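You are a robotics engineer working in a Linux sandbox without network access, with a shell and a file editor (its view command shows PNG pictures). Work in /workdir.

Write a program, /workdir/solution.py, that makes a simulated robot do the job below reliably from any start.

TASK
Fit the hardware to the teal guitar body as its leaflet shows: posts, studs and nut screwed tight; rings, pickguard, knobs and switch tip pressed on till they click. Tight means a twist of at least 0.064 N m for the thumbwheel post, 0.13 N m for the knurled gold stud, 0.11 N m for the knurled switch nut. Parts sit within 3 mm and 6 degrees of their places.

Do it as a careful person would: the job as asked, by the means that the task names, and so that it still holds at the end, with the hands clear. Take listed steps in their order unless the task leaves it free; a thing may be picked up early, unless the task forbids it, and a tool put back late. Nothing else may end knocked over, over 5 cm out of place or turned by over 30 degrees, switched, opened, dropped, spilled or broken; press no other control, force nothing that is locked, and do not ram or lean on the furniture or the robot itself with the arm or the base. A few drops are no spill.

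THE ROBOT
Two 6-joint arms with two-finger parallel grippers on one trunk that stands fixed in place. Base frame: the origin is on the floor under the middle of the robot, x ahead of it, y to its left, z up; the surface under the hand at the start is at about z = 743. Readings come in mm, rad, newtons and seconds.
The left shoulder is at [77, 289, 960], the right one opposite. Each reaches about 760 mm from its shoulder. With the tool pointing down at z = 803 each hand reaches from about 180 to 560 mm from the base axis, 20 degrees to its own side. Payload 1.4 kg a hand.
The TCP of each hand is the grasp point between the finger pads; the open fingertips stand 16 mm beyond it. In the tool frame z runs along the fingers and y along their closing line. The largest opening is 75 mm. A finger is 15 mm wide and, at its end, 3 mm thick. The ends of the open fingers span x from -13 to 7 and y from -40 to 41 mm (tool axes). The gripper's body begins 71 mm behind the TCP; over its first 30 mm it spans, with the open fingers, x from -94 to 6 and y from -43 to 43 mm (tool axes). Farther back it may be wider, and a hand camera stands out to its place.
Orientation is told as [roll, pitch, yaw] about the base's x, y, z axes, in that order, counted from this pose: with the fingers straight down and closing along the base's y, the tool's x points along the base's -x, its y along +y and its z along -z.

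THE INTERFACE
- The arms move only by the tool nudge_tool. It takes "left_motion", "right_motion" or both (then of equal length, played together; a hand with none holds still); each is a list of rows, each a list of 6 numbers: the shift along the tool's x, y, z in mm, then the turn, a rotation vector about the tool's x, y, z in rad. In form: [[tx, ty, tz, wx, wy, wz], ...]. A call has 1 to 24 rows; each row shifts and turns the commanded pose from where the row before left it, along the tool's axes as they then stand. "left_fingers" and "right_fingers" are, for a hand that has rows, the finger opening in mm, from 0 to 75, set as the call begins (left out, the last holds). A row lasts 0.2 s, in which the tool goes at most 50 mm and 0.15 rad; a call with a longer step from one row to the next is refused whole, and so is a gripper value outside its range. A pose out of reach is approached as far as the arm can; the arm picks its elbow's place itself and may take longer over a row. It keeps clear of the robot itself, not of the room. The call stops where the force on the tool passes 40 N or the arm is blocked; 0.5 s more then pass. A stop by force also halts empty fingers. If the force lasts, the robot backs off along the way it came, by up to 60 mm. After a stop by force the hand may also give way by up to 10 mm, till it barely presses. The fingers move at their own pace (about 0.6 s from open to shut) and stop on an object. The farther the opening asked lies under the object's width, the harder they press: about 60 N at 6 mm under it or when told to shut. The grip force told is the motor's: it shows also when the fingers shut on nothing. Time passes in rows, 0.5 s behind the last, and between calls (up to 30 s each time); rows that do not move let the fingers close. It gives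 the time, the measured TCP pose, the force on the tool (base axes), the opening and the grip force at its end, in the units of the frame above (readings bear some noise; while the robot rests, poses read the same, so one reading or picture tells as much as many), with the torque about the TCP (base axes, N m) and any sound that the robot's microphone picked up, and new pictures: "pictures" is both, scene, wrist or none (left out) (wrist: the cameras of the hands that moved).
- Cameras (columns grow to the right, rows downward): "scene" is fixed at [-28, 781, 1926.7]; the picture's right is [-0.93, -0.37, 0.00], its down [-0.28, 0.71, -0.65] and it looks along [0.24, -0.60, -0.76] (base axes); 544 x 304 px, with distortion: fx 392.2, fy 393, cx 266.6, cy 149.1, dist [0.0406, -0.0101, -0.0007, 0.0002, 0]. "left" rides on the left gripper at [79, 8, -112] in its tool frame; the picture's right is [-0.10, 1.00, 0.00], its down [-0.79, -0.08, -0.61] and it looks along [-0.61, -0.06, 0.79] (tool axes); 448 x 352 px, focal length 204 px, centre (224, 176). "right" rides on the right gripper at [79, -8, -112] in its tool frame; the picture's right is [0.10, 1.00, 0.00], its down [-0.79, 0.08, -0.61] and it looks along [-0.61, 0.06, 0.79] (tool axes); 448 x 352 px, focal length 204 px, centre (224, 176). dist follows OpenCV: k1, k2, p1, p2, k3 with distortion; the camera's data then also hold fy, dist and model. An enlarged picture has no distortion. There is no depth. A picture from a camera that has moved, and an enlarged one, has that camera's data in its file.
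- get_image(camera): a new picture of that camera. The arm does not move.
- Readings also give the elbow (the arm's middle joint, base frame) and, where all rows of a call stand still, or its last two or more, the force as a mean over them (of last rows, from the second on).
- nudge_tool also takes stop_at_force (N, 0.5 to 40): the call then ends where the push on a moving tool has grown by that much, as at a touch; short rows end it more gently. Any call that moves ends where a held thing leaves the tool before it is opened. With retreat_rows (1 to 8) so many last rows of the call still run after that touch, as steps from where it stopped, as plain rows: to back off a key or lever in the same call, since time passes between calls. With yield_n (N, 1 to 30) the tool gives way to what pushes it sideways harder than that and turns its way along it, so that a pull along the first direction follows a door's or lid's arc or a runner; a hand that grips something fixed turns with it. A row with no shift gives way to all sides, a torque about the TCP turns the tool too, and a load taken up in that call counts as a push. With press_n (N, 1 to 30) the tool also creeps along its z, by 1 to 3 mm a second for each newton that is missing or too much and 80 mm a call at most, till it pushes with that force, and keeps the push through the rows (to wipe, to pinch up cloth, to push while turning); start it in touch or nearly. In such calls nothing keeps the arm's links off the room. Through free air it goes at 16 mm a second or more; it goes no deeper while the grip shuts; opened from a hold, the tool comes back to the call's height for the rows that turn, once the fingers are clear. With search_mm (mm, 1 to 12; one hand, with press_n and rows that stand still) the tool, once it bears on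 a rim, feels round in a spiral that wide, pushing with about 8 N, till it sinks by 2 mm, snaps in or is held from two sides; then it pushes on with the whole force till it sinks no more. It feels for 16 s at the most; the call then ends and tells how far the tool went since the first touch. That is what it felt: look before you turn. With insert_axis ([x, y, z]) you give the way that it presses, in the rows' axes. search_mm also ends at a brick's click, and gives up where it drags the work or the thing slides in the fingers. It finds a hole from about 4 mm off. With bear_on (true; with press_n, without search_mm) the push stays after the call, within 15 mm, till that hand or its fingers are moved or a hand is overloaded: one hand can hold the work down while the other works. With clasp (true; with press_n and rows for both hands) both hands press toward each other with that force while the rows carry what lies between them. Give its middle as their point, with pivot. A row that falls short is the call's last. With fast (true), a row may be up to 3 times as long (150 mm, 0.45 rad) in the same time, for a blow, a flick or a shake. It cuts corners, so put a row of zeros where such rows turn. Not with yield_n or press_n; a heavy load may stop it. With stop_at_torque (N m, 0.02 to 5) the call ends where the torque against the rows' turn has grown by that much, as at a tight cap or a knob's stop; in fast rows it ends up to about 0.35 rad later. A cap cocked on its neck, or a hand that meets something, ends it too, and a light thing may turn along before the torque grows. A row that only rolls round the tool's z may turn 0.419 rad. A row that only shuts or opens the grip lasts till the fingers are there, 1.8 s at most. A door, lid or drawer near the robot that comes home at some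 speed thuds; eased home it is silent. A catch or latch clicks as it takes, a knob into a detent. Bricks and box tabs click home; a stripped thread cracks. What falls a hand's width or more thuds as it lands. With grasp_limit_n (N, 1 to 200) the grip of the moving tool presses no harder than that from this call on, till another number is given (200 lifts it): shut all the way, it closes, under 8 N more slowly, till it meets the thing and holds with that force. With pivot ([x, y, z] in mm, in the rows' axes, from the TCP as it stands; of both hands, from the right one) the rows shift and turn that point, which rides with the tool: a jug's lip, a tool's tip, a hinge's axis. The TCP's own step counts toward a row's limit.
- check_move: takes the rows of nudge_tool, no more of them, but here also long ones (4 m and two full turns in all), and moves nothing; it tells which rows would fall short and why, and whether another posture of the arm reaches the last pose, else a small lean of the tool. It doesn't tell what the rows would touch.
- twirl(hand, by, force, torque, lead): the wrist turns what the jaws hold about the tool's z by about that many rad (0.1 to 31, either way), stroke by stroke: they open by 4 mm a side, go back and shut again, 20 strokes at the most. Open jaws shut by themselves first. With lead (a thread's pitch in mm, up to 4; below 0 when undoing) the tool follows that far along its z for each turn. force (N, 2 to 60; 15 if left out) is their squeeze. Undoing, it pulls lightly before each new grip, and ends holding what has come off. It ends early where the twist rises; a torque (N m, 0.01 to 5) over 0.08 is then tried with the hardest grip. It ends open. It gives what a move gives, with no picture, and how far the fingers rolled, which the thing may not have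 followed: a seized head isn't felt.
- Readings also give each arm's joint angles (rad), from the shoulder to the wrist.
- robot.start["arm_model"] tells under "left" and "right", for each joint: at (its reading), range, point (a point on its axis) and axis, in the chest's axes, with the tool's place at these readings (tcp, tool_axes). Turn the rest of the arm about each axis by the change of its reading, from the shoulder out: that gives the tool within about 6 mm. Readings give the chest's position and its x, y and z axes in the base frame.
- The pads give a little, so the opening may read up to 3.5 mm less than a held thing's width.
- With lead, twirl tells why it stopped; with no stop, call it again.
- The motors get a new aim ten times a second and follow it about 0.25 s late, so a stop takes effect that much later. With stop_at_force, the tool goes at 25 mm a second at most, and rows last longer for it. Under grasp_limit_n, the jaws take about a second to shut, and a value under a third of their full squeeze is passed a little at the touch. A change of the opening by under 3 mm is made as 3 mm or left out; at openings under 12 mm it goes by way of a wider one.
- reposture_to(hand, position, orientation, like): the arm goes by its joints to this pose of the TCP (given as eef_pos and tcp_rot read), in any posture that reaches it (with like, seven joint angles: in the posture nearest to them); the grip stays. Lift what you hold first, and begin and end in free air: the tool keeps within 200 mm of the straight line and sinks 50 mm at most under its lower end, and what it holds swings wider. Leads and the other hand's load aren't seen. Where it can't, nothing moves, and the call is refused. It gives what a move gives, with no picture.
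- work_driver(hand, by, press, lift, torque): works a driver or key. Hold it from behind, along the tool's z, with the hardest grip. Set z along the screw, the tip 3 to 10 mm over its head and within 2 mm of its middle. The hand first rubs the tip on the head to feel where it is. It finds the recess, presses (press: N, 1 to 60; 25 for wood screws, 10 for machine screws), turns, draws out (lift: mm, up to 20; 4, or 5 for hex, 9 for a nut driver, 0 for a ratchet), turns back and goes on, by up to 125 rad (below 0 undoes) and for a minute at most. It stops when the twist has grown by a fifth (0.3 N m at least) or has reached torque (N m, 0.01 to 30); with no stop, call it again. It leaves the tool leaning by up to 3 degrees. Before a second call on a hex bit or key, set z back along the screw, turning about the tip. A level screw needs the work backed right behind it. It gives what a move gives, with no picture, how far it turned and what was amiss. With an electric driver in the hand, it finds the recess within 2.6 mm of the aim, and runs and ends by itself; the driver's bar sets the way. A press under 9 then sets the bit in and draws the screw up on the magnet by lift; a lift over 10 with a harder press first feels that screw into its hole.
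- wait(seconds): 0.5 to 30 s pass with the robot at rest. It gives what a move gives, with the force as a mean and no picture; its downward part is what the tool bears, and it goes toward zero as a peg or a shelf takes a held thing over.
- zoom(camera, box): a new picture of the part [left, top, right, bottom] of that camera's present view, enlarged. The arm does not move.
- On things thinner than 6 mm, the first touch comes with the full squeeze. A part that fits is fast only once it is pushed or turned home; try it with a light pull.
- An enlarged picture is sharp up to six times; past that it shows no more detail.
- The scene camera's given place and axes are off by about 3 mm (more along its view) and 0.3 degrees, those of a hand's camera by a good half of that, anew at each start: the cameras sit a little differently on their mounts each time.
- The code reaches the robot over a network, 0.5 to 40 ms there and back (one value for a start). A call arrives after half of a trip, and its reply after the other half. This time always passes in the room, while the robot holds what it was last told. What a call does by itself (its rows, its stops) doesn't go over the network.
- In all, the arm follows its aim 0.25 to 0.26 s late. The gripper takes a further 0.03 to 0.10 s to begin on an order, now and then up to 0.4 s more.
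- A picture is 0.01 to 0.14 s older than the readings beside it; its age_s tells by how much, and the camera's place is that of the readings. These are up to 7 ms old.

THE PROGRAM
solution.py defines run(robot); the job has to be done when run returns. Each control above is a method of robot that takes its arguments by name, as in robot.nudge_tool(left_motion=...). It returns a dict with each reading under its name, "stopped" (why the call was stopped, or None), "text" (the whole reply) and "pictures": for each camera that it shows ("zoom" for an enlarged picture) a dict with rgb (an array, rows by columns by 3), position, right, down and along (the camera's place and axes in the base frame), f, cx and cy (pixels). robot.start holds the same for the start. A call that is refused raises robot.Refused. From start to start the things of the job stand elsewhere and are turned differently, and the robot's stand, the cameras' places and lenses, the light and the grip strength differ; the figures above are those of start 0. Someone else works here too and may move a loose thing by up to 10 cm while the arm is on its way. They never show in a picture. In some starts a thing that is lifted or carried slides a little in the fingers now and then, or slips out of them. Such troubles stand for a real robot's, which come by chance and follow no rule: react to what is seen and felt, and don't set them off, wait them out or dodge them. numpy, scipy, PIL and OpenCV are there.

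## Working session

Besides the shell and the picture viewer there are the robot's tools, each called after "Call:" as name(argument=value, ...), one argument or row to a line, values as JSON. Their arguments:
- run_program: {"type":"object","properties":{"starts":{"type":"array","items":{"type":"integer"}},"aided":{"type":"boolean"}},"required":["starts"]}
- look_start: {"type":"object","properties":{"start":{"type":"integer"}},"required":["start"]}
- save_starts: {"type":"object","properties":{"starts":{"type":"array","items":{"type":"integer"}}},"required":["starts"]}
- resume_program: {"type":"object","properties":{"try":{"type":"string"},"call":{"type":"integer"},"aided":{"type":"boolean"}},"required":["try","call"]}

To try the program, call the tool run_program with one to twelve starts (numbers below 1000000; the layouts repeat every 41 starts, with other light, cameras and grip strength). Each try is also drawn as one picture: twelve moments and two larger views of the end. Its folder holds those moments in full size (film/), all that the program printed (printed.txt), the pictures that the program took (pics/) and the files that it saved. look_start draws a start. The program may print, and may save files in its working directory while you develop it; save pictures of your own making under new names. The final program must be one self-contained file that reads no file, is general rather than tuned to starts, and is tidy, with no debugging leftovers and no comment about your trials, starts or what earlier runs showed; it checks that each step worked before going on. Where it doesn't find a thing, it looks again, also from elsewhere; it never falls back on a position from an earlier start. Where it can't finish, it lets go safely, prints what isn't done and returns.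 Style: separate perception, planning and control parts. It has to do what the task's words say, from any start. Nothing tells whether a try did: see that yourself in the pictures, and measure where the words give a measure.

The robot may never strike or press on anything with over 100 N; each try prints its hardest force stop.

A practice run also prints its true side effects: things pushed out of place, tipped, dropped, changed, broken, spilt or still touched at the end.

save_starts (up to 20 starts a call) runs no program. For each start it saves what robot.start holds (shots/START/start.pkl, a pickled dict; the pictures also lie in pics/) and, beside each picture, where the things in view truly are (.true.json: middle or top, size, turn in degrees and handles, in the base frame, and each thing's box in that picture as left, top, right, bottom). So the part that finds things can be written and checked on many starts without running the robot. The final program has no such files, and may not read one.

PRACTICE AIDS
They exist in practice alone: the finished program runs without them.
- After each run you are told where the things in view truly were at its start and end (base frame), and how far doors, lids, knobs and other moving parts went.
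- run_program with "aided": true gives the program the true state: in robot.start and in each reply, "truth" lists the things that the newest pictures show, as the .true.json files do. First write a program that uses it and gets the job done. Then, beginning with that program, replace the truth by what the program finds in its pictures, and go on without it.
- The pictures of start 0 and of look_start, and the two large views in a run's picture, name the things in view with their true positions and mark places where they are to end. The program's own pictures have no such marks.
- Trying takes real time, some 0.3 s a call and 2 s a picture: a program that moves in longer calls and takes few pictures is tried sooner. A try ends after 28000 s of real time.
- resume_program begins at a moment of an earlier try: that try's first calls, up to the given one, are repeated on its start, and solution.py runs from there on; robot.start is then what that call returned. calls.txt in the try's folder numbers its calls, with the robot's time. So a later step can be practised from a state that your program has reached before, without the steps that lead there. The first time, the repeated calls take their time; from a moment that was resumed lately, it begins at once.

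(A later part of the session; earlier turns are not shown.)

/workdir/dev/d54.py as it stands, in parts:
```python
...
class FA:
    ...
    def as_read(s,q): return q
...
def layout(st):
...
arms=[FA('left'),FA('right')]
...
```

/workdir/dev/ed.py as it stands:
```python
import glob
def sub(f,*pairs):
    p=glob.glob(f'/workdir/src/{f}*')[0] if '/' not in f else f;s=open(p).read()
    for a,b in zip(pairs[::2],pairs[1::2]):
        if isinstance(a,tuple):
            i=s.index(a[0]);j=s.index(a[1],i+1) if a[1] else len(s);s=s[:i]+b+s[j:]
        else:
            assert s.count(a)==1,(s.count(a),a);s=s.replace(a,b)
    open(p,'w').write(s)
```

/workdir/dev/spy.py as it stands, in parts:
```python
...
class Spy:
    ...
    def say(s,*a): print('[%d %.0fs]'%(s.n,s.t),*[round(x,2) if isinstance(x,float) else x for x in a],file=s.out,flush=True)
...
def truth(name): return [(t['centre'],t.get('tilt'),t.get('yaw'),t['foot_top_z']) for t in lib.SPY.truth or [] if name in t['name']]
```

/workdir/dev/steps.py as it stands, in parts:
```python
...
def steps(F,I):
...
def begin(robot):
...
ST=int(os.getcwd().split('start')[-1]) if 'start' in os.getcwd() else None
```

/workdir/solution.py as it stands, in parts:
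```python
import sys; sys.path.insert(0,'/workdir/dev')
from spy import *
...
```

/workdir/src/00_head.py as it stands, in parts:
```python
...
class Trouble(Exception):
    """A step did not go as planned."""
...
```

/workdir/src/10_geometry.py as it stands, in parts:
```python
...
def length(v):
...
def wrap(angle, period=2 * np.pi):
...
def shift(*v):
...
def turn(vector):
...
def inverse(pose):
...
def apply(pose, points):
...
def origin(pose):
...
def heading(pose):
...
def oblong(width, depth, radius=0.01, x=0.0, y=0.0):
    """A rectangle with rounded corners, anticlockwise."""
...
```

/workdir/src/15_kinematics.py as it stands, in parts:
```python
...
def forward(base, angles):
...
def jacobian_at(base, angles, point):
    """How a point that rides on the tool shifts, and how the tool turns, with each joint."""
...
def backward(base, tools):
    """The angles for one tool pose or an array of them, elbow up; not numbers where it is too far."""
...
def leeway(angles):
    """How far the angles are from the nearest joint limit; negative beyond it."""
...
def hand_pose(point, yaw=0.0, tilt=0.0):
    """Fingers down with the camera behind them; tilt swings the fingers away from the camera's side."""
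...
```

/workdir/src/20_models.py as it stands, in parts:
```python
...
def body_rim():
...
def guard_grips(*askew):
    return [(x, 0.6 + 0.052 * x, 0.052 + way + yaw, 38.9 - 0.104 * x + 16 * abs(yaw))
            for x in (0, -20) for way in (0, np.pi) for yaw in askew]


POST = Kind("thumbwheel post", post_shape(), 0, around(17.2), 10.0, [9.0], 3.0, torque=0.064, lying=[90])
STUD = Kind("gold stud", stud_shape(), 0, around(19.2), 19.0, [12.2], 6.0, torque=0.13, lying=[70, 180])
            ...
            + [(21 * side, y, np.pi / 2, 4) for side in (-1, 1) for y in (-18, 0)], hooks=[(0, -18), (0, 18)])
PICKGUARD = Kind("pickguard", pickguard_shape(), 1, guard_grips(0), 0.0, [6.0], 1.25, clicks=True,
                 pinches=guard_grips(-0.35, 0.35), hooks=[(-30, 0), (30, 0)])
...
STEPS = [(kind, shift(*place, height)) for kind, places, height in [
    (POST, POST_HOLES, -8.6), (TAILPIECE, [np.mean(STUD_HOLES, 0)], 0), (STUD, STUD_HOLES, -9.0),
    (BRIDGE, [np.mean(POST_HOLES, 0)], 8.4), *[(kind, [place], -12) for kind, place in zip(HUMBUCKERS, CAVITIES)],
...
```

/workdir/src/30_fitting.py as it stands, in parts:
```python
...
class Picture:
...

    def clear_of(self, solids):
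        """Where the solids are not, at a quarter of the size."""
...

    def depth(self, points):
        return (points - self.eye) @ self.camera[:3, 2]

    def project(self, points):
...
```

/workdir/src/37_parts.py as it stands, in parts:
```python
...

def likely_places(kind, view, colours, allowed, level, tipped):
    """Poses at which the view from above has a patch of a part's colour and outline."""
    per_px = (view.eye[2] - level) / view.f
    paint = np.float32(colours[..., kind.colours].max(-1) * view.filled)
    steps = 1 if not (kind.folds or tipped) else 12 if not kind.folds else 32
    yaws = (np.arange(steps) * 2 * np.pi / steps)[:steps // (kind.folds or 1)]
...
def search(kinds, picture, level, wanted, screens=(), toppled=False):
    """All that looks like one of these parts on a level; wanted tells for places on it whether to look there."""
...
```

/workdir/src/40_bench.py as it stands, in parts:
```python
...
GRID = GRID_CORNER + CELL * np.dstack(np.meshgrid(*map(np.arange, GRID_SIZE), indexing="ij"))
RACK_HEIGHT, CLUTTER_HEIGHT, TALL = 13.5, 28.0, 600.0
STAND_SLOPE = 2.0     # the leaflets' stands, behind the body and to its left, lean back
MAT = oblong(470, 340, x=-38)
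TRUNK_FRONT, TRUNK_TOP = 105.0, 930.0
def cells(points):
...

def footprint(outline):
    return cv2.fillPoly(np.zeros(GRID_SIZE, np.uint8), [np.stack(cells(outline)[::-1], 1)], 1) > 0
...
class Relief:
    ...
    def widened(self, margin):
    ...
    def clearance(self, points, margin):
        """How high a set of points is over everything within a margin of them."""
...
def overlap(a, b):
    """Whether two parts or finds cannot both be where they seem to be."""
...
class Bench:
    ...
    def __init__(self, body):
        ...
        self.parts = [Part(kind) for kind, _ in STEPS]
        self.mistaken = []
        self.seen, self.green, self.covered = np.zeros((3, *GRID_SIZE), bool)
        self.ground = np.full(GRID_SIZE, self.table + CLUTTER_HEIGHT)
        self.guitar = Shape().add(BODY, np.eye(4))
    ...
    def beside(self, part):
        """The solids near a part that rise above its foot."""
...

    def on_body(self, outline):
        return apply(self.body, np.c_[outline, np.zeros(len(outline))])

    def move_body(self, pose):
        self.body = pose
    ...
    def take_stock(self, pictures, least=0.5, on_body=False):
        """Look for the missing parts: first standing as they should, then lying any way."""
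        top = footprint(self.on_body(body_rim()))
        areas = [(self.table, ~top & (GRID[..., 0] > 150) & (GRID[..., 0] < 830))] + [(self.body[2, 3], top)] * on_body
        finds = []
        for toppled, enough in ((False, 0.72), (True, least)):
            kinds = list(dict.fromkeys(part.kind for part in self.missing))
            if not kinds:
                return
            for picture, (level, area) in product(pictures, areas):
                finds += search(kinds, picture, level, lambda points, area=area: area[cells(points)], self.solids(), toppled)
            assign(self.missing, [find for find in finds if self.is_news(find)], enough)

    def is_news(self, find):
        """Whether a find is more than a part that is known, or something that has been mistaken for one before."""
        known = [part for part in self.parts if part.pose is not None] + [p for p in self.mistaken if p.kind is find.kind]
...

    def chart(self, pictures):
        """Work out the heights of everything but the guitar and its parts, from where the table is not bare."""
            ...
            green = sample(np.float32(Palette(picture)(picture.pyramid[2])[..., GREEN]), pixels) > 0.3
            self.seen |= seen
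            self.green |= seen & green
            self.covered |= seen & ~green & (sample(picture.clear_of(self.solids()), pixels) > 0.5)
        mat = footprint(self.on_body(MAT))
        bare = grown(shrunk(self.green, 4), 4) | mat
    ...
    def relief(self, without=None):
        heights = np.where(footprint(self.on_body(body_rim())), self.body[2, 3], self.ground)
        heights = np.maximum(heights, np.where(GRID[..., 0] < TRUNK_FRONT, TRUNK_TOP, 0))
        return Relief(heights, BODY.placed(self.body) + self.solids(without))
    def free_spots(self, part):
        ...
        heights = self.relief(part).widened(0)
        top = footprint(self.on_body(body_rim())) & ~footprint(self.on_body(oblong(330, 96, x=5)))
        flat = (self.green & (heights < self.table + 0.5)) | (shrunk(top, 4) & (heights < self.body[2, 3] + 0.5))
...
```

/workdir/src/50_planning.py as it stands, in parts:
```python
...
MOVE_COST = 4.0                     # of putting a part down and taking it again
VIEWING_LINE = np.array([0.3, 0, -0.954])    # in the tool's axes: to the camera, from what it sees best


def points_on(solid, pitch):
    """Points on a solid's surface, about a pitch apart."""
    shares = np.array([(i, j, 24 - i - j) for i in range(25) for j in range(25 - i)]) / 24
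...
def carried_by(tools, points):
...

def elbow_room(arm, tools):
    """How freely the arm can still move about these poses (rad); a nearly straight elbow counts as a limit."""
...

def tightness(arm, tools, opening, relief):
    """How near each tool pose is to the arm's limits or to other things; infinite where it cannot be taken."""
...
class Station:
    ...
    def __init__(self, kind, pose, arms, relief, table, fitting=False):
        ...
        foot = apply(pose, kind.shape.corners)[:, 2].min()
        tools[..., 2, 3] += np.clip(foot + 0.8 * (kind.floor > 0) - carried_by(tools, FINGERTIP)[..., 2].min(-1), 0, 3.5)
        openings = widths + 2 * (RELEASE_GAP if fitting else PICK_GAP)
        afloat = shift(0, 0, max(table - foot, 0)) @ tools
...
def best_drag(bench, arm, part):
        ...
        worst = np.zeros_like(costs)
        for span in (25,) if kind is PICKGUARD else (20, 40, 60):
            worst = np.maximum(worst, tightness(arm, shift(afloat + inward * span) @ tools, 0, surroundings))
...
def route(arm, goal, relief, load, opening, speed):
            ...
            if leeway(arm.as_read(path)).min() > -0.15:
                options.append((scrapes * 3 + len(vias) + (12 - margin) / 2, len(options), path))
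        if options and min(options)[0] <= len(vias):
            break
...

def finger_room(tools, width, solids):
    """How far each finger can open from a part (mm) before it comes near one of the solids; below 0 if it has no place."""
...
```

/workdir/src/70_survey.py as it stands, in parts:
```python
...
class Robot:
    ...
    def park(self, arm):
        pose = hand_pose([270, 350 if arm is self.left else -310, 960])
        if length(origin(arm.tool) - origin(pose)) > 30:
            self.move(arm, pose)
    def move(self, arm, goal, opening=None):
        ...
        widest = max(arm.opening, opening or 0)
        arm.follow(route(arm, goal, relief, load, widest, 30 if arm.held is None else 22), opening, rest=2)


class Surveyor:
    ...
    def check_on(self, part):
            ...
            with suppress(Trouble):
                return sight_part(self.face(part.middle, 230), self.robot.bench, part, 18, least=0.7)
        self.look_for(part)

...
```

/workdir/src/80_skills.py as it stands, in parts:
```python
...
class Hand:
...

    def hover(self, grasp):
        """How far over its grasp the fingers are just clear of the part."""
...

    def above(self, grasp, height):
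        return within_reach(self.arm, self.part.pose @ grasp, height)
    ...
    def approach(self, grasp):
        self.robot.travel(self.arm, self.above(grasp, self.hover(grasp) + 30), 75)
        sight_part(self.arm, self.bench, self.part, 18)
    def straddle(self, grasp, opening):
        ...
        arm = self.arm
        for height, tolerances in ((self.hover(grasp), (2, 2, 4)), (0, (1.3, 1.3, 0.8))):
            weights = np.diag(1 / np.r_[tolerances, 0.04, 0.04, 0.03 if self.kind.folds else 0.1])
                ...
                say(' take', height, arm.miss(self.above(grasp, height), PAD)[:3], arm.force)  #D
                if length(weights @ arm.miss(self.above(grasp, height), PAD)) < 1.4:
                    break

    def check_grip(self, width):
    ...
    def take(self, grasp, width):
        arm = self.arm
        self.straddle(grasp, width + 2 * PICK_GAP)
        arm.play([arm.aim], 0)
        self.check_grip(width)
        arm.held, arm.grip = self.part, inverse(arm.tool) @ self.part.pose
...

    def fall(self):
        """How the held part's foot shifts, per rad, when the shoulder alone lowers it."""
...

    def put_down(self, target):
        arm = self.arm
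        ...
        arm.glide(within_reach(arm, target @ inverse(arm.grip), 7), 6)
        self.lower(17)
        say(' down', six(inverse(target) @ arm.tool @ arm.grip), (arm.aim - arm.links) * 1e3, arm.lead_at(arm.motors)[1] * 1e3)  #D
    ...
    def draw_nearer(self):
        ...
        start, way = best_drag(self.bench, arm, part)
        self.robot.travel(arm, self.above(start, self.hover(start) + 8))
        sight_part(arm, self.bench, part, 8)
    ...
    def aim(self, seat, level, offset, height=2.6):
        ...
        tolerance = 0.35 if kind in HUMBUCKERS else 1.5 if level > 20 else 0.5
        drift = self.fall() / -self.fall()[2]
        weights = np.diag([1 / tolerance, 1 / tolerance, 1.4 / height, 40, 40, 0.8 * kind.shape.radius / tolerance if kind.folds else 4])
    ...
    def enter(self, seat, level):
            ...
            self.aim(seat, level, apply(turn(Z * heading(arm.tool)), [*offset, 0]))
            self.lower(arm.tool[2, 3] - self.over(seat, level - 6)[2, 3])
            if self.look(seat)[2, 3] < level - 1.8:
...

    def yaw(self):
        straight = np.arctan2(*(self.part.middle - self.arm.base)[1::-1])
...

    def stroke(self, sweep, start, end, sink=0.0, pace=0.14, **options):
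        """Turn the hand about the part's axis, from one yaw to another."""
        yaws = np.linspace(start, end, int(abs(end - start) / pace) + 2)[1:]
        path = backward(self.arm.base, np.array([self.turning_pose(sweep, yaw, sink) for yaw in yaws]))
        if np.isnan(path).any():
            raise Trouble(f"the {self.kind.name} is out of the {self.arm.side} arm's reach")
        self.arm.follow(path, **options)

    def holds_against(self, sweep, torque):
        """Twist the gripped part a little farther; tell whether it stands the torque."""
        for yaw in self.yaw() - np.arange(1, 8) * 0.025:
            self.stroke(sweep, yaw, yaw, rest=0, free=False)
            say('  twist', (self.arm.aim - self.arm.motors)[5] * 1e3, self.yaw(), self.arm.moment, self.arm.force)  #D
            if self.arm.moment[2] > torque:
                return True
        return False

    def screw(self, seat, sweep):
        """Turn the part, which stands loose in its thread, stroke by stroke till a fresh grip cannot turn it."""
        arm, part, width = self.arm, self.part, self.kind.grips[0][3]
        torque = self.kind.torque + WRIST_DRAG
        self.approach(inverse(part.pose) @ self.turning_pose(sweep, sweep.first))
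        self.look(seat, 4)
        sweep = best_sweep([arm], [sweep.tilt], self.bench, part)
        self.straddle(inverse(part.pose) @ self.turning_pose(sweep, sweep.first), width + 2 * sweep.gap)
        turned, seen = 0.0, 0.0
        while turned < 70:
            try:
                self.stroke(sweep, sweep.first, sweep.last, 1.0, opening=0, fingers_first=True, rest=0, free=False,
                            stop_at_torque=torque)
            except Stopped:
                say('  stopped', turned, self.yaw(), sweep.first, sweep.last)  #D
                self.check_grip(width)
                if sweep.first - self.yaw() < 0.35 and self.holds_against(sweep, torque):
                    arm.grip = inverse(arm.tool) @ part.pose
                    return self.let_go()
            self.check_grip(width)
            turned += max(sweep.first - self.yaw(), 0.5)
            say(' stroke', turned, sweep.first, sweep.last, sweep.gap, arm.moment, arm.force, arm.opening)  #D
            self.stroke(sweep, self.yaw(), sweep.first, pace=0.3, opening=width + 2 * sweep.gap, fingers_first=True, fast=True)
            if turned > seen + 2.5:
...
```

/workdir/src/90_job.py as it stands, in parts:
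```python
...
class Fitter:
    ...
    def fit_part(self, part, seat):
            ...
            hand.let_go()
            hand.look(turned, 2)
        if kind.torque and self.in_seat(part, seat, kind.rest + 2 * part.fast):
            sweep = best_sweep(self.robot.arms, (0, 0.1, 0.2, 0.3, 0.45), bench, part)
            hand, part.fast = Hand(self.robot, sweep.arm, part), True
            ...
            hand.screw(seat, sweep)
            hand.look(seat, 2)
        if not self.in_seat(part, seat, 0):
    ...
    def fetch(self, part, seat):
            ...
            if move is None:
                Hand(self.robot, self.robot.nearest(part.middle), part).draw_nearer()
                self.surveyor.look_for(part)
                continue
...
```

View /workdir/start0/pics/000_scene.png

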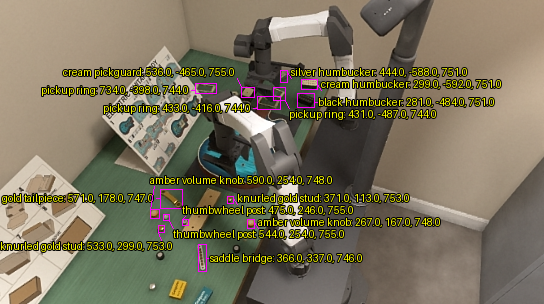

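```bash
cd /workdir && cp -r src src_bak_ctx5 && cat > /tmp/e1.py <<'EOF'
import sys; sys.path.insert(0,'/workdir/dev')
from ed import sub
# ---- B: self-collision
sub('50',('def elbow_room','def tightness'),'''def own_room(tools):
    """How far (mm) the hand is from where the robot steers it clear of its own trunk and shoulders."""
    balls = carried_by(tools, HAND_BALLS)
    balls[..., 1] = np.abs(balls[..., 1])
    trunk = np.linalg.norm(np.maximum(balls - TRUNK_CORNER, 0), axis=-1) - TRUNK_ROOM
    return np.minimum(trunk.min(-1), np.linalg.norm(balls[..., 0, :] - SHOULDER_BALL, axis=-1) - SHOULDER_ROOM)


def elbow_room(arm, tools):
    """How freely the arm can still move about these poses (rad); a nearly straight elbow counts as a limit."""
    angles = arm.as_read(backward(arm.base, tools))
    rooms = leeway(angles), (angles[..., 2] - 0.38) / 2.5, (own_room(forward(arm.base, angles)) - 5) / 100
    return np.nan_to_num(np.min(rooms, 0), nan=-1.0)


''',
'''from what it sees best
''','''from what it sees best
HAND_BALLS = np.array([(-42.0, 0, -72), (111, 0, -128)])    # the points of the hand that the robot keeps off itself
TRUNK_CORNER, TRUNK_ROOM = np.array([113, 426, 822]), np.array([127, 51])
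SHOULDER_BALL, SHOULDER_ROOM = np.array([41, 297, 1000]), 155
''',
'''        tools[..., 2, 3] += np.clip(foot + 0.8 * (kind.floor > 0) - carried_by(tools, FINGERTIP)[..., 2].min(-1), 0, 3.5)
''','''        lowest = max(foot + min(kind.floor, 0.8), min(foot, relief.widened(0)[cells(origin(pose))]))
        tools[..., 2, 3] += np.clip(lowest - carried_by(tools, FINGERTIP)[..., 2].min(-1), 0, 3.5)
''',
'''                options.append((scrapes * 3 + len(vias) + (12 - margin) / 2, len(options), path))
''','''                crowded = own_room(forward(arm.base, arm.as_read(path))).min() < 0
                options.append((scrapes * 3 + len(vias) + (12 - margin) / 2 + 2.5 * crowded, len(options), path))
''',
('def finger_room',None),'''def finger_room(tools, width, solids, margin=0.5):
    """How far each finger can open from a part (mm) before it comes near one of the solids; below 0 if it has no place."""
    gaps = np.arange(0, 8.5, 0.5)
    points = carried_by(tools[..., None, :, :], finger_points(width + 2 * gaps, TIP_POINTS))
    free = np.ones(points.shape[:-1], bool)
    for solid in solids:
        near = ((points > solid.corners.min(0) - 2 * margin) & (points < solid.corners.max(0) + 2 * margin)).all(-1)
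        free[near] &= solid.gap(points[near]) > margin
    return (np.cumprod(free.all(-1), -1).sum(-1) - 1) * 0.5


class Sweep:
    """The widest turn, clockwise from a first yaw of the hand to a last, that an arm can give a part in its thread.

    The fingers stay at the height at which they hold the part when it is home.
    """

    def __init__(self, arm, tilt, bench, part, seat, relief):
        self.arm, self.tilt, self.bench, self.kind, self.seat = arm, tilt, bench, part.kind, seat
        self.straight, self.width = np.arctan2(*(part.middle - arm.base)[1::-1]), part.kind.grips[0][3]
        yaws = self.straight + np.arange(2.2, -2.2, -0.03)
        tools = np.array([self.pose(yaw) for yaw in yaws])
        tips = apply(tools[0], FINGERTIP)[:, 2].min()
        solids = [solid for solid in bench.beside(part) if solid.corners[:, 2].max() > tips - 1]
        room = finger_room(shift(-Z) @ tools, self.width, solids, 1.0)
        good = (room >= 3) & (elbow_room(arm, tools) > 0.06) & (relief.clearance(bulk_points(arm, tools), 12) > 7)
        run = max((run[good[run]] for run in np.split(np.arange(len(yaws)), np.flatnonzero(~good))), key=len)
        self.first, self.last, gap = (yaws[run[0]], yaws[run[-1]], room[run].min()) if len(run) else (0, 0, 0)
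        self.opening = self.width + 2 * gap

    def pose(self, yaw, rise=0.0):
        hand = hand_pose(0 * Z, yaw, self.tilt) @ shift(-PAD)
        height = self.kind.floor + 0.7 + rise - apply(hand, FINGERTIP)[:, 2].min()
        return shift(origin(self.bench.body @ self.seat) + Z * height) @ hand

    @property
    def yaw(self):
        return self.straight + wrap(heading(self.arm.tool @ DOWN) - self.straight)


def best_sweep(arms, bench, part, seat):
    relief = bench.relief(part)
    sweep = max((Sweep(arm, tilt, bench, part, seat, relief) for arm in arms for tilt in (-0.15, 0, 0.1, 0.2, 0.3, 0.45)),
                key=lambda s: (s.first - s.last) * (1 - 0.7 * abs(s.tilt)) * (1.15 if s.arm.tool[2, 3] < BODY_LEVEL + 120 else 1))
    if sweep.first - sweep.last < 0.2:
        raise Trouble(f"the hands have no room to turn the {part.kind.name}")
    return sweep
''')
# ---- models
sub('20','for x in (0, -20) for way','for x in (0, -8) for way',
'10.0, [9.0], 3.0, torque=0.064, lying=[90])','10.0, [9.0], 3.0, torque=0.064, lying=[118, 90, 58])',
'guard_grips(0), 0.0, [6.0]','guard_grips(0), -3.2, [6.0]',
'(STUD, STUD_HOLES, -9.0)','(STUD, STUD_HOLES, -9.2)')
sub('50','for span in (25,) if kind is PICKGUARD else (20, 40, 60):','for span in (20, 40, 60):')
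# ---- bench
sub('40','RACK_HEIGHT, CLUTTER_HEIGHT, TALL = 13.5, 28.0, 600.0\n','''RACK_HEIGHT, CLUTTER_HEIGHT, TALL = 13.5, 28.0, 600.0
RACK_GAP, RACK_BASE = oblong(50, 90), 6.0     # between the two ribs on which the pickguard lies
''',
'''        self.mistaken = []
        self.seen, self.green, self.covered = np.zeros((3, *GRID_SIZE), bool)
''','''        self.doubts = []    # kinds, and places where they were thought to be and then not seen
        self.green, self.covered = np.zeros((2, *GRID_SIZE), bool)
''',
'            self.seen |= seen\n','',
'''                finds += search(kinds, picture, level, lambda points, area=area: area[cells(points)], self.solids(), toppled)
''','''                for find in search(kinds, picture, level, lambda points, area=area: area[cells(points)], self.solids(), toppled):
                    find.merit -= 0.08 * sum(kind is find.kind and length(place - find.middle) < 15 for kind, place in self.doubts)
                    finds.append(find)
''',
('        """Whether a find is more than','    def chart'),'''        """Whether a find is more than another view of a part that is known."""
        return not any(overlap(find, part) or (part.seat is not None and length(find.middle - part.middle) < 20)
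                       for part in self.parts if part.pose is not None)

''',
'''        heights = np.where(footprint(self.on_body(body_rim())), self.body[2, 3], self.ground)
''','''        heights = self.ground.copy()
        if without is not None and without.kind is PICKGUARD:
            gap = footprint(laid_on(without.pose, RACK_GAP))
            heights[gap] = np.minimum(heights[gap], self.table + RACK_BASE)
        heights[self.body_top()] = self.body[2, 3]
''',
('    def on_body','    def move_body'),'''    def body_top(self):
        return footprint(laid_on(self.body, body_rim()))

''',
'top = footprint(self.on_body(body_rim()))\n','top = self.body_top()\n',
'footprint(self.on_body(MAT))','footprint(laid_on(self.body, MAT))',
'top = footprint(self.on_body(body_rim())) & ~footprint(self.on_body(oblong(330, 96, x=5)))','top = self.body_top() & ~footprint(laid_on(self.body, oblong(330, 96, x=5)))',
'def footprint(outline):','''def laid_on(pose, outline):
    return apply(pose, np.c_[outline, np.zeros(len(outline))])


def footprint(outline):''')
sub('37','def likely_places(kind, view, colours, allowed, level, tipped):','def likely_places(kind, view, paint, allowed, level, tipped):',
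"has a patch of a part's colour and outline","has a patch of paint with a part's outline",
'    paint = np.float32(colours[..., kind.colours].max(-1) * view.filled)\n','',
'''    finds = []
    for kind in kinds:
        for tipped in [0, *kind.lying] if toppled else [0]:
            for pose in likely_places(kind, view, colours, allowed, level, tipped):
''','''    strange = (1 - colours[..., [GREEN, TEAL]].max(-1)) * view.without(screens)
    finds = []
    for kind in kinds:
        paint = np.float32(np.maximum(colours[..., kind.colours].max(-1), 0.8 * toppled * strange) * view.filled)
        for tipped in [0, *kind.lying] if toppled else [0]:
            for pose in likely_places(kind, view, paint, allowed, level, tipped):
''')
sub('30',('    def clear_of','    def depth'),'''    def without(self, solids, reduction=1):
        """Where the solids are not."""
        mask = np.ones(self.size[::-1] // reduction, np.float32)
        for solid in solids:
            if self.depth(solid.middle) > 0:
                corners = np.int32(np.clip(self.project(solid.corners) / reduction, -3e3, 3e3))
                cv2.fillConvexPoly(mask, cv2.convexHull(corners), 0)
        return mask

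    def clear_of(self, solids):
        """Where the solids are surely not, at a quarter of the size."""
        return cv2.erode(self.without(solids, 4), None, iterations=1 + int(self.f / 200))

''')
# ---- A: sync, parking
sub('70','''        pose = hand_pose([270, 350 if arm is self.left else -310, 960])
''','''        beside_body = -310 if self.bench is None else np.clip(self.bench.body[1, 3] - 260, -480, -310)
        pose = hand_pose([270, 450 if arm is self.left else beside_body, 980])
''',
'''opening, rest=2)
''','''opening, rest=2)
        arm.synchronise()
''',
'''                return sight_part(self.face(part.middle, 230), self.robot.bench, part, 18, least=0.7)
''','''                return sight_part(self.face(part.middle, 230), self.robot.bench, part, 18, least=0.55)
            self.robot.bench.doubts.append((part.kind, part.middle))
''')
sub('80','''                if length(weights @ arm.miss(self.above(grasp, height), PAD)) < 1.4:
                    break
''','''                miss = length(weights @ arm.miss(self.above(grasp, height), PAD))
                if miss < 1.4:
                    break
            if miss > 4:
                raise Trouble(f"the fingers do not get round the {self.kind.name}")
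''',
'''        self.straddle(grasp, width + 2 * PICK_GAP)
        arm.play([arm.aim], 0)
''','''        thin = self.depth(grasp) < 4
        self.straddle(inverse(self.part.pose) @ self.above(grasp, 2 * thin), width + 2 * PICK_GAP)
        if thin:
            self.lower(9, PAD)
        arm.play([arm.aim], 0)
''',
('    def hover','    def above'),'''    def depth(self, grasp):
        """How far the fingers reach below the part's top in a grasp."""
        pose = self.part.pose
        return apply(pose, self.kind.shape.corners)[:, 2].max() - apply(pose @ grasp, FINGERTIP)[:, 2].min()

''',
'self.hover(grasp) + 30','self.depth(grasp) + 36',
'((self.hover(grasp), (2, 2, 4))','((self.depth(grasp) + 6, (2, 2, 4))',
'self.hover(start) + 8','self.depth(start) + 14',
('    def fall(self)','    def put_down'),'''    def fall(self, point):
        """How a point on the tool shifts, per rad, when the shoulder alone lowers it."""
        arm = self.arm
        return jacobian_at(arm.base, arm.angles, apply(arm.tool, point))[:3] @ SHOULDER

    def lower(self, depth, point):
        self.arm.step(SHOULDER * depth / -self.fall(point)[2], False, 4)

''',
'self.lower(17)','self.lower(17, origin(arm.grip))',
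'drift = self.fall() / -self.fall()[2]','drift = self.fall(origin(arm.grip))\n        drift /= -drift[2]',
'self.over(seat, level - 6)[2, 3])','self.over(seat, level - 6)[2, 3], origin(arm.grip))',
('    def yaw(self)',None),'''    def stroke(self, sweep, start, end, sink=0.0, pace=0.14, **options):
        """Turn the hand about the part's axis, from one yaw to another."""
        shares = np.linspace(0, 1, int(abs(end - start) / pace) + 2)[1:]
        path = backward(self.arm.base, np.array([sweep.pose(start + share * (end - start), -share * sink) for share in shares]))
        if np.isnan(path).any():
            raise Trouble(f"the {self.kind.name} is out of the {self.arm.side} arm's reach")
        self.arm.follow(path, **options)

    def holds_against(self, sweep, torque):
        """Twist the gripped part a little farther; tell whether it stands the torque."""
        for yaw in sweep.yaw - np.arange(1, 8) * 0.025:
            self.stroke(sweep, yaw, yaw, rest=0, free=False)
            say('  twist', (self.arm.aim - self.arm.motors)[5] * 1e3, sweep.yaw, self.arm.moment, self.arm.force)  #D
            if self.arm.moment[2] > torque:
                return True
        return False

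    def screw(self, seat, sweep):
        """Turn the part, which stands loose in its thread, stroke by stroke till a fresh grip cannot turn it."""
        arm, part, torque = self.arm, self.part, self.kind.torque + WRIST_DRAG
        weights = np.diag([0.6, 0.6, 0.8, 20, 20, 15])
        grasp = inverse(part.pose) @ sweep.pose(sweep.first)
        self.robot.travel(arm, self.above(grasp, self.depth(grasp) + 6), sweep.opening + 10)
        for rise, loose in ((self.kind.rest + 9, 4), (1, 1), (0, 1)):
            self.look(seat, loose)
            arm.glide(sweep.pose(sweep.first, rise), 6, opening=sweep.opening)
            arm.settle(sweep.pose(sweep.first, rise), PAD, weights, 5)
        turned, seen = 0.0, 0.0
        while turned < 70:
            try:
                self.stroke(sweep, sweep.first, sweep.last, 0.8, opening=0, fingers_first=True, rest=0, free=False,
                            stop_at_torque=torque)
            except Stopped:
                say('  stopped', turned, sweep.yaw, sweep.first, sweep.last)  #D
                self.check_grip(sweep.width)
                if sweep.first - sweep.yaw < 0.35 and self.holds_against(sweep, torque):
                    arm.grip = inverse(arm.tool) @ self.bench.body @ seat
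                    return self.let_go()
            self.check_grip(sweep.width)
            turned += max(sweep.first - sweep.yaw, 0.3)
            say(' stroke', turned, sweep.first, sweep.last, sweep.opening, arm.moment, arm.force, arm.opening)  #D
            self.stroke(sweep, sweep.yaw, sweep.first, pace=0.3, opening=sweep.opening, fingers_first=True, fast=True)
            if turned > seen + 4:
                seen = turned
                self.look(seat)
            arm.settle(sweep.pose(sweep.first), PAD, weights, 4)
        raise Trouble(f"the {self.kind.name} does not get tight")
''')
sub('90','hand.look(turned, 2)','hand.look(turned, 3)','hand.look(seat, 2)','hand.look(seat, 3)',
'best_sweep(self.robot.arms, (0, 0.1, 0.2, 0.3, 0.45), bench, part)','best_sweep(self.robot.arms, bench, part, seat)',
'''.draw_nearer()
                self.surveyor.look_for(part)''','''.draw_nearer()
                self.surveyor.check_on(part)''')
EOF
python /tmp/e1.py && cat dev/d54.py
```

```text
"""planner on true layouts"""
from spy import *
class FA:
    def __init__(s,side): s.side=side;s.sign=1 if side=='left' else -1;s.base=np.array([60,300.*s.sign,959.9]);s.mount=camera_mount(s.sign)
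    def as_read(s,q): return q
NAMES={'amber volume knob':VOLUME_KNOB,'black tone knob':TONE_KNOB,'cream pickguard':PICKGUARD,'gold tailpiece':TAILPIECE,'knurled gold stud':STUD,'round switch plate':PLATE,'saddle bridge':BRIDGE,**KINDS}
def layout(st):
    N={}
    for g in sorted(glob.glob(f'/workdir/shots/{st}/pics/*.true.json')):
        d=json.load(open(g))
        for t in (d if isinstance(d,list) else d.get('things',d)): N[(t['name'],tuple(t['centre']))]=t
    b=Bench(shift(416,-180,785)@turn(-Z*np.pi/2));b.ground[:]=740;b.green[:]=GRID[...,0]>230;b.green[GRID[...,1]<-650]=0
    b.ground[GRID[...,1]<-690]=1300
    for t in N.values():
        k=NAMES.get(t['name'])
        if k:
            p=next(p for p in b.missing if p.kind is k);p.pose=resting(k,np.r_[t['centre'][:2],753.5 if k is PICKGUARD else 740],np.radians(t['yaw']))
    return b
arms=[FA('left'),FA('right')]
if __name__=='__main__':
  for st in range(20):
    b=layout(st);s0=lib.say
    for part,(k,seat) in zip(b.parts,STEPS):
        if part.pose is not None and min(length((part.middle-a.base)[:2]) for a in arms)>540:
            L=[];lib.say=lambda*a:L.append(a);a=min(arms,key=lambda a:length(part.middle-a.base));v=(part.middle-a.base)[:2]
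            try:
                if next_move(b,arms,part,b.body@seat) is None: best_drag(b,a,part);lib.say=s0;say(st,round(length(v)),*L[-1])
                elif L[0][5]>11: lib.say=s0;say(st,round(length(v)),*L[0][:14])
            except Trouble as e: print(st,e,k.name,round(length(v)),round(np.degrees(wrap(heading(part.pose)+np.pi/2-np.arctan2(v[1],v[0]),np.pi))))
            lib.say=s0
        if 0:
            part.pose=b.body@seat;t=time.time();r=b.relief(part)
            print('   ',k.name[-4:],[round(s.first-s.last,2) for a in arms for tl in (0,.1,.2,.3,.45) for s in [Sweep(a,tl,b,part,r)]].__repr__().replace('np.float64',''),round(time.time()-t,2))
        b.record_fitted(part,seat)
```

```bash
cd /workdir && python - <<'EOF'
import sys; sys.path.insert(0,'/workdir/dev')
from ed import sub
sub('90','''.draw_nearer()
                self.surveyor.check_on(part)''','''.draw_nearer()
                self.surveyor.look_for(part)''')
EOF
cat > dev/d60.py <<'EOF'
from d54 import *
for bp,yaw in (((416,-180),-90),((370,-20),-100),((470,-226),-80),((470,0),-90),((370,-226),-90)):
    b=layout(0);b.body=shift(*bp,785)@turn(Z*np.radians(yaw))
    for part,(k,seat) in zip(b.parts,STEPS):
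        if k.torque:
            part.pose=b.body@seat@shift(Z*k.rest);t=time.time();r=b.relief(part)
            print(bp,k.name[-4:],[float(round(s.first-s.last,2)) for a in arms for tl in (-.15,0,.1,.2,.3,.45) for s in [Sweep(a,tl,b,part,seat,r)]],round(time.time()-t,2))
        b.record_fitted(part,seat)
for az in (-1.2,-.8,-.4,0,.4,.8): print(az,own_room(forward(arms[0].base,np.r_[az,0.25,1.8,1.09,0,0])),origin(forward(arms[0].base,np.r_[az,0.25,1.8,1.09,0,0])))
print(elbow_room(arms[0],hand_pose([270,450,980])),elbow_room(arms[1],hand_pose([270,-310,980])),elbow_room(arms[1],hand_pose([270,-480,980])))
EOF
cd dev && python d60.py && python d54.py
```

```text
(416, -180) post [0.21, 0.0, 0.0, 0.0, 1.62, 2.4, 1.65, 4.14, 4.05, 3.99, 3.87, 3.75] 0.6
(416, -180) post [0.84, 1.17, 4.05, 3.99, 3.9, 3.69, 4.29, 4.17, 4.08, 3.99, 3.87, 3.72] 0.55
(416, -180) stud [0.0, 0.0, 0.0, 1.05, 1.08, 1.17, 0.0, 0.78, 0.99, 1.05, 1.11, 1.17] 1.43
(416, -180) stud [0.24, 0.39, 0.63, 0.81, 0.9, 0.99, 0.24, 0.36, 0.66, 0.84, 0.9, 0.96] 1.28
(416, -180)  nut [0.0, 0.0, 0.0, 0.0, 0.0, 0.0, 4.23, 4.14, 4.08, 3.99, 3.87, 3.75] 1.33
(370, -20) post [4.26, 4.17, 4.08, 3.99, 3.87, 3.72, 0.48, 0.48, 0.51, 3.39, 3.12, 3.03] 0.43
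(370, -20) post [4.32, 4.17, 4.11, 3.99, 3.87, 3.69, 0.99, 1.62, 4.05, 3.99, 3.9, 3.75] 0.4
(370, -20) stud [0.84, 0.96, 0.99, 1.05, 1.11, 1.17, 0.0, 0.0, 0.0, 0.0, 0.0, 0.45] 1.37
(370, -20) stud [0.24, 0.36, 0.66, 0.81, 0.9, 0.96, 0.42, 0.33, 0.18, 0.18, 0.69, 0.81] 1.39
(370, -20)  nut [0.0, 0.0, 0.0, 0.0, 0.0, 1.08, 4.29, 4.17, 4.08, 3.99, 3.87, 3.72] 1.22
(470, -226) post [0.0, 0.0, 0.0, 0.0, 0.0, 0.0, 1.32, 4.14, 4.05, 3.99, 3.9, 3.75] 0.34
(470, -226) post [0.0, 0.0, 0.0, 0.0, 0.0, 2.01, 4.29, 4.17, 4.08, 3.99, 3.87, 3.72] 0.35
(470, -226) stud [0.0, 0.0, 0.0, 0.0, 0.0, 0.6, 0.0, 0.36, 1.02, 1.05, 1.08, 1.14] 1.32
(470, -226) stud [0.39, 0.42, 0.42, 0.81, 0.9, 0.99, 0.24, 0.36, 0.66, 0.81, 0.9, 0.96] 1.41
(470, -226)  nut [0.0, 0.0, 0.0, 0.0, 0.0, 0.0, 0.6, 0.66, 0.96, 3.99, 3.63, 3.27] 1.22
(470, 0) post [0.93, 1.41, 4.05, 3.99, 3.9, 3.75, 0.0, 0.0, 0.0, 0.0, 0.0, 0.0] 0.37
(470, 0) post [4.26, 4.17, 4.08, 3.99, 3.87, 3.72, 0.15, 0.0, 0.0, 0.0, 1.35, 2.31] 0.34
(470, 0) stud [0.0, 0.96, 0.99, 1.05, 1.11, 1.17, 0.0, 0.0, 0.0, 0.0, 0.0, 0.0] 1.5
(470, 0) stud [0.21, 0.39, 0.63, 0.81, 0.9, 0.99, 0.0, 0.0, 0.0, 0.0, 0.0, 0.15] 1.45
(470, 0)  nut [0.0, 0.0, 0.0, 0.0, 0.0, 0.0, 0.42, 0.36, 0.18, 1.77, 2.79, 2.88] 1.22
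(370, -226) post [0.18, 0.0, 0.0, 0.0, 1.41, 2.34, 4.29, 4.17, 4.08, 3.99, 3.87, 3.72] 0.33
(370, -226) post [0.72, 0.9, 4.05, 3.99, 3.9, 3.51, 4.35, 4.23, 4.11, 3.99, 3.87, 3.69] 0.34
(370, -226) stud [0.0, 0.0, 0.15, 1.05, 1.08, 1.14, 0.84, 0.96, 0.99, 1.05, 1.11, 1.17] 1.25
(370, -226) stud [0.36, 0.36, 0.63, 0.81, 0.9, 0.99, 0.21, 0.39, 0.63, 0.81, 0.9, 0.99] 1.33
(370, -226)  nut [0.0, 0.0, 0.0, 0.0, 0.0, 0.0, 4.29, 4.17, 4.08, 3.99, 3.87, 3.72] 1.2
-1.2 51.27178113723491 [163.91  32.72 915.5 ]
-0.8 114.61883471383385 [259.79  94.29 915.5 ]
-0.4 172.61130021852932 [324.13 188.33 915.5 ]
0 192.88611095838667 [346.77 300.   915.5 ]
0.4 172.61786064184986 [324.13 411.67 915.5 ]
0.8 138.380619180721 [259.79 505.71 915.5 ]
0.21435465414473232 0.21580778294935543 0.20672305172849326
0 681 plan pickup ring n 493 total 14.14 pick 5.74 put 2.97 right tilt 0.79 0.79
3 562 plan tailpiece n 379 total 12.44 pick 4.17 put 3.48 left tilt -0.26 -0.26
3 637 plan pickup ring n 481 total 15.86 pick 6.43 put 4.66 right tilt 0.61 0.61
4 722 drag amber knob 9.99 [-59.56 -28.43   0.  ] tilt 1.02 side -0.85 [-26.46   5.38   9.57]
5 602 plan tailpiece n 397 total 14.66 pick 5.04 put 4.7 left tilt 0.61 0.61
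6 585 plan pickup ring n 493 total 13.38 pick 4.25 put 3.93 right tilt 0.44 0.44
8 708 plan tailpiece n 307 total 17.8 pick 7.06 put 5.68 left tilt 0.79 0.79
9 557 plan bridge n 391 total 12.32 pick 4.45 put 3.04 left tilt -0.17 -0.17
9 the hands have no way to move the pickup ring pickup ring 731 82
10 594 plan pickup ring n 439 total 14.0 pick 4.44 put 4.26 right tilt 0.52 0.52
11 575 plan pickup ring n 463 total 13.18 pick 4.05 put 3.93 right tilt 0.44 0.44
13 625 plan cream humbucker n 475 total 14.39 pick 4.94 put 4.45 right tilt 0.7 0.7
14 683 plan pickup ring n 457 total 19.39 pick 7.87 put 6.21 right tilt 0.87 0.87
16 684 drag bridge -2.99 [-65.66   6.7    0.  ] tilt 0.84 side 0.74 [19.31 -9.74  5.61]
17 666 plan pickup ring n 409 total 17.31 pick 6.83 put 5.12 right tilt 0.7 0.7
18 695 plan pickup ring n 439 total 14.0 pick 6.14 put 3.05 right tilt 0.87 0.87
19 716 plan tailpiece n 361 total 27.64 pick 11.51 put 10.89 left tilt 0.96 0.96
19 683 drag pickup ring -3.12 [-59.82  27.88   0.  ] tilt 0.72 side -0.66 [-2.46 16.28  2.09]
19 643 plan switch plate n 131 total 11.96 pick 4.56 put 2.99 right tilt 0.86 0.86
```

```bash
cd /workdir && cat >> dev/steps.py <<'EOF'
def twist_test(F,i,n=16):
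    kind,seat=STEPS[i];part=next(p for p in F.bench.parts if p.seat is not None and np.allclose(p.seat,seat))
    sw=best_sweep(F.robot.arms,F.bench,part,seat);arm=sw.arm;h=Hand(F.robot,arm,part);W=np.diag([0.6, 0.6, 0.8, 20, 20, 15])
    F.robot.travel(arm,sw.pose(sw.first,30),sw.opening+10)
    for rise,loose in ((15,4),(1,1),(0,1)):
        h.look(seat,loose);arm.glide(sw.pose(sw.first,rise),6,opening=sw.opening);arm.settle(sw.pose(sw.first,rise),PAD,W,5)
    arm.play([arm.aim],0)
    def tr():
        arm.picture();return min(truth(kind.name.split()[-1]),key=lambda t:length(np.array(t[0])-part.middle))
    say('TW0',tr(),arm.moment,arm.force)
    for yaw in sw.yaw-np.arange(1,n)*0.025:
        h.stroke(sw,yaw,yaw,rest=0,free=False)
        say('TW',(arm.aim-arm.motors)*1e3,np.degrees(sw.yaw),int(arm.moment[2]*1000),arm.force,tr(),arm.sounds)
    arm.grip=inverse(arm.tool)@part.pose;h.let_go();say('TWend',tr())
EOF
cat dev/head.txt - > solution.py <<'EOF'
from steps import *
def work(robot):
    F=begin(robot)
    steps(F,{4:[2,3,4],16:[6,7,8,9,12],2:[17,18,19,12],3:[0,1,13,15],9:[12,17,18,19],19:[17,18,19,2]}[ST])
    if ST==4: twist_test(F,3,22)
    if ST==3: twist_test(F,0,22)
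    if ST==9: twist_test(F,18,22)
    F.stand_clear()
EOF
```

```text
(no output)
```

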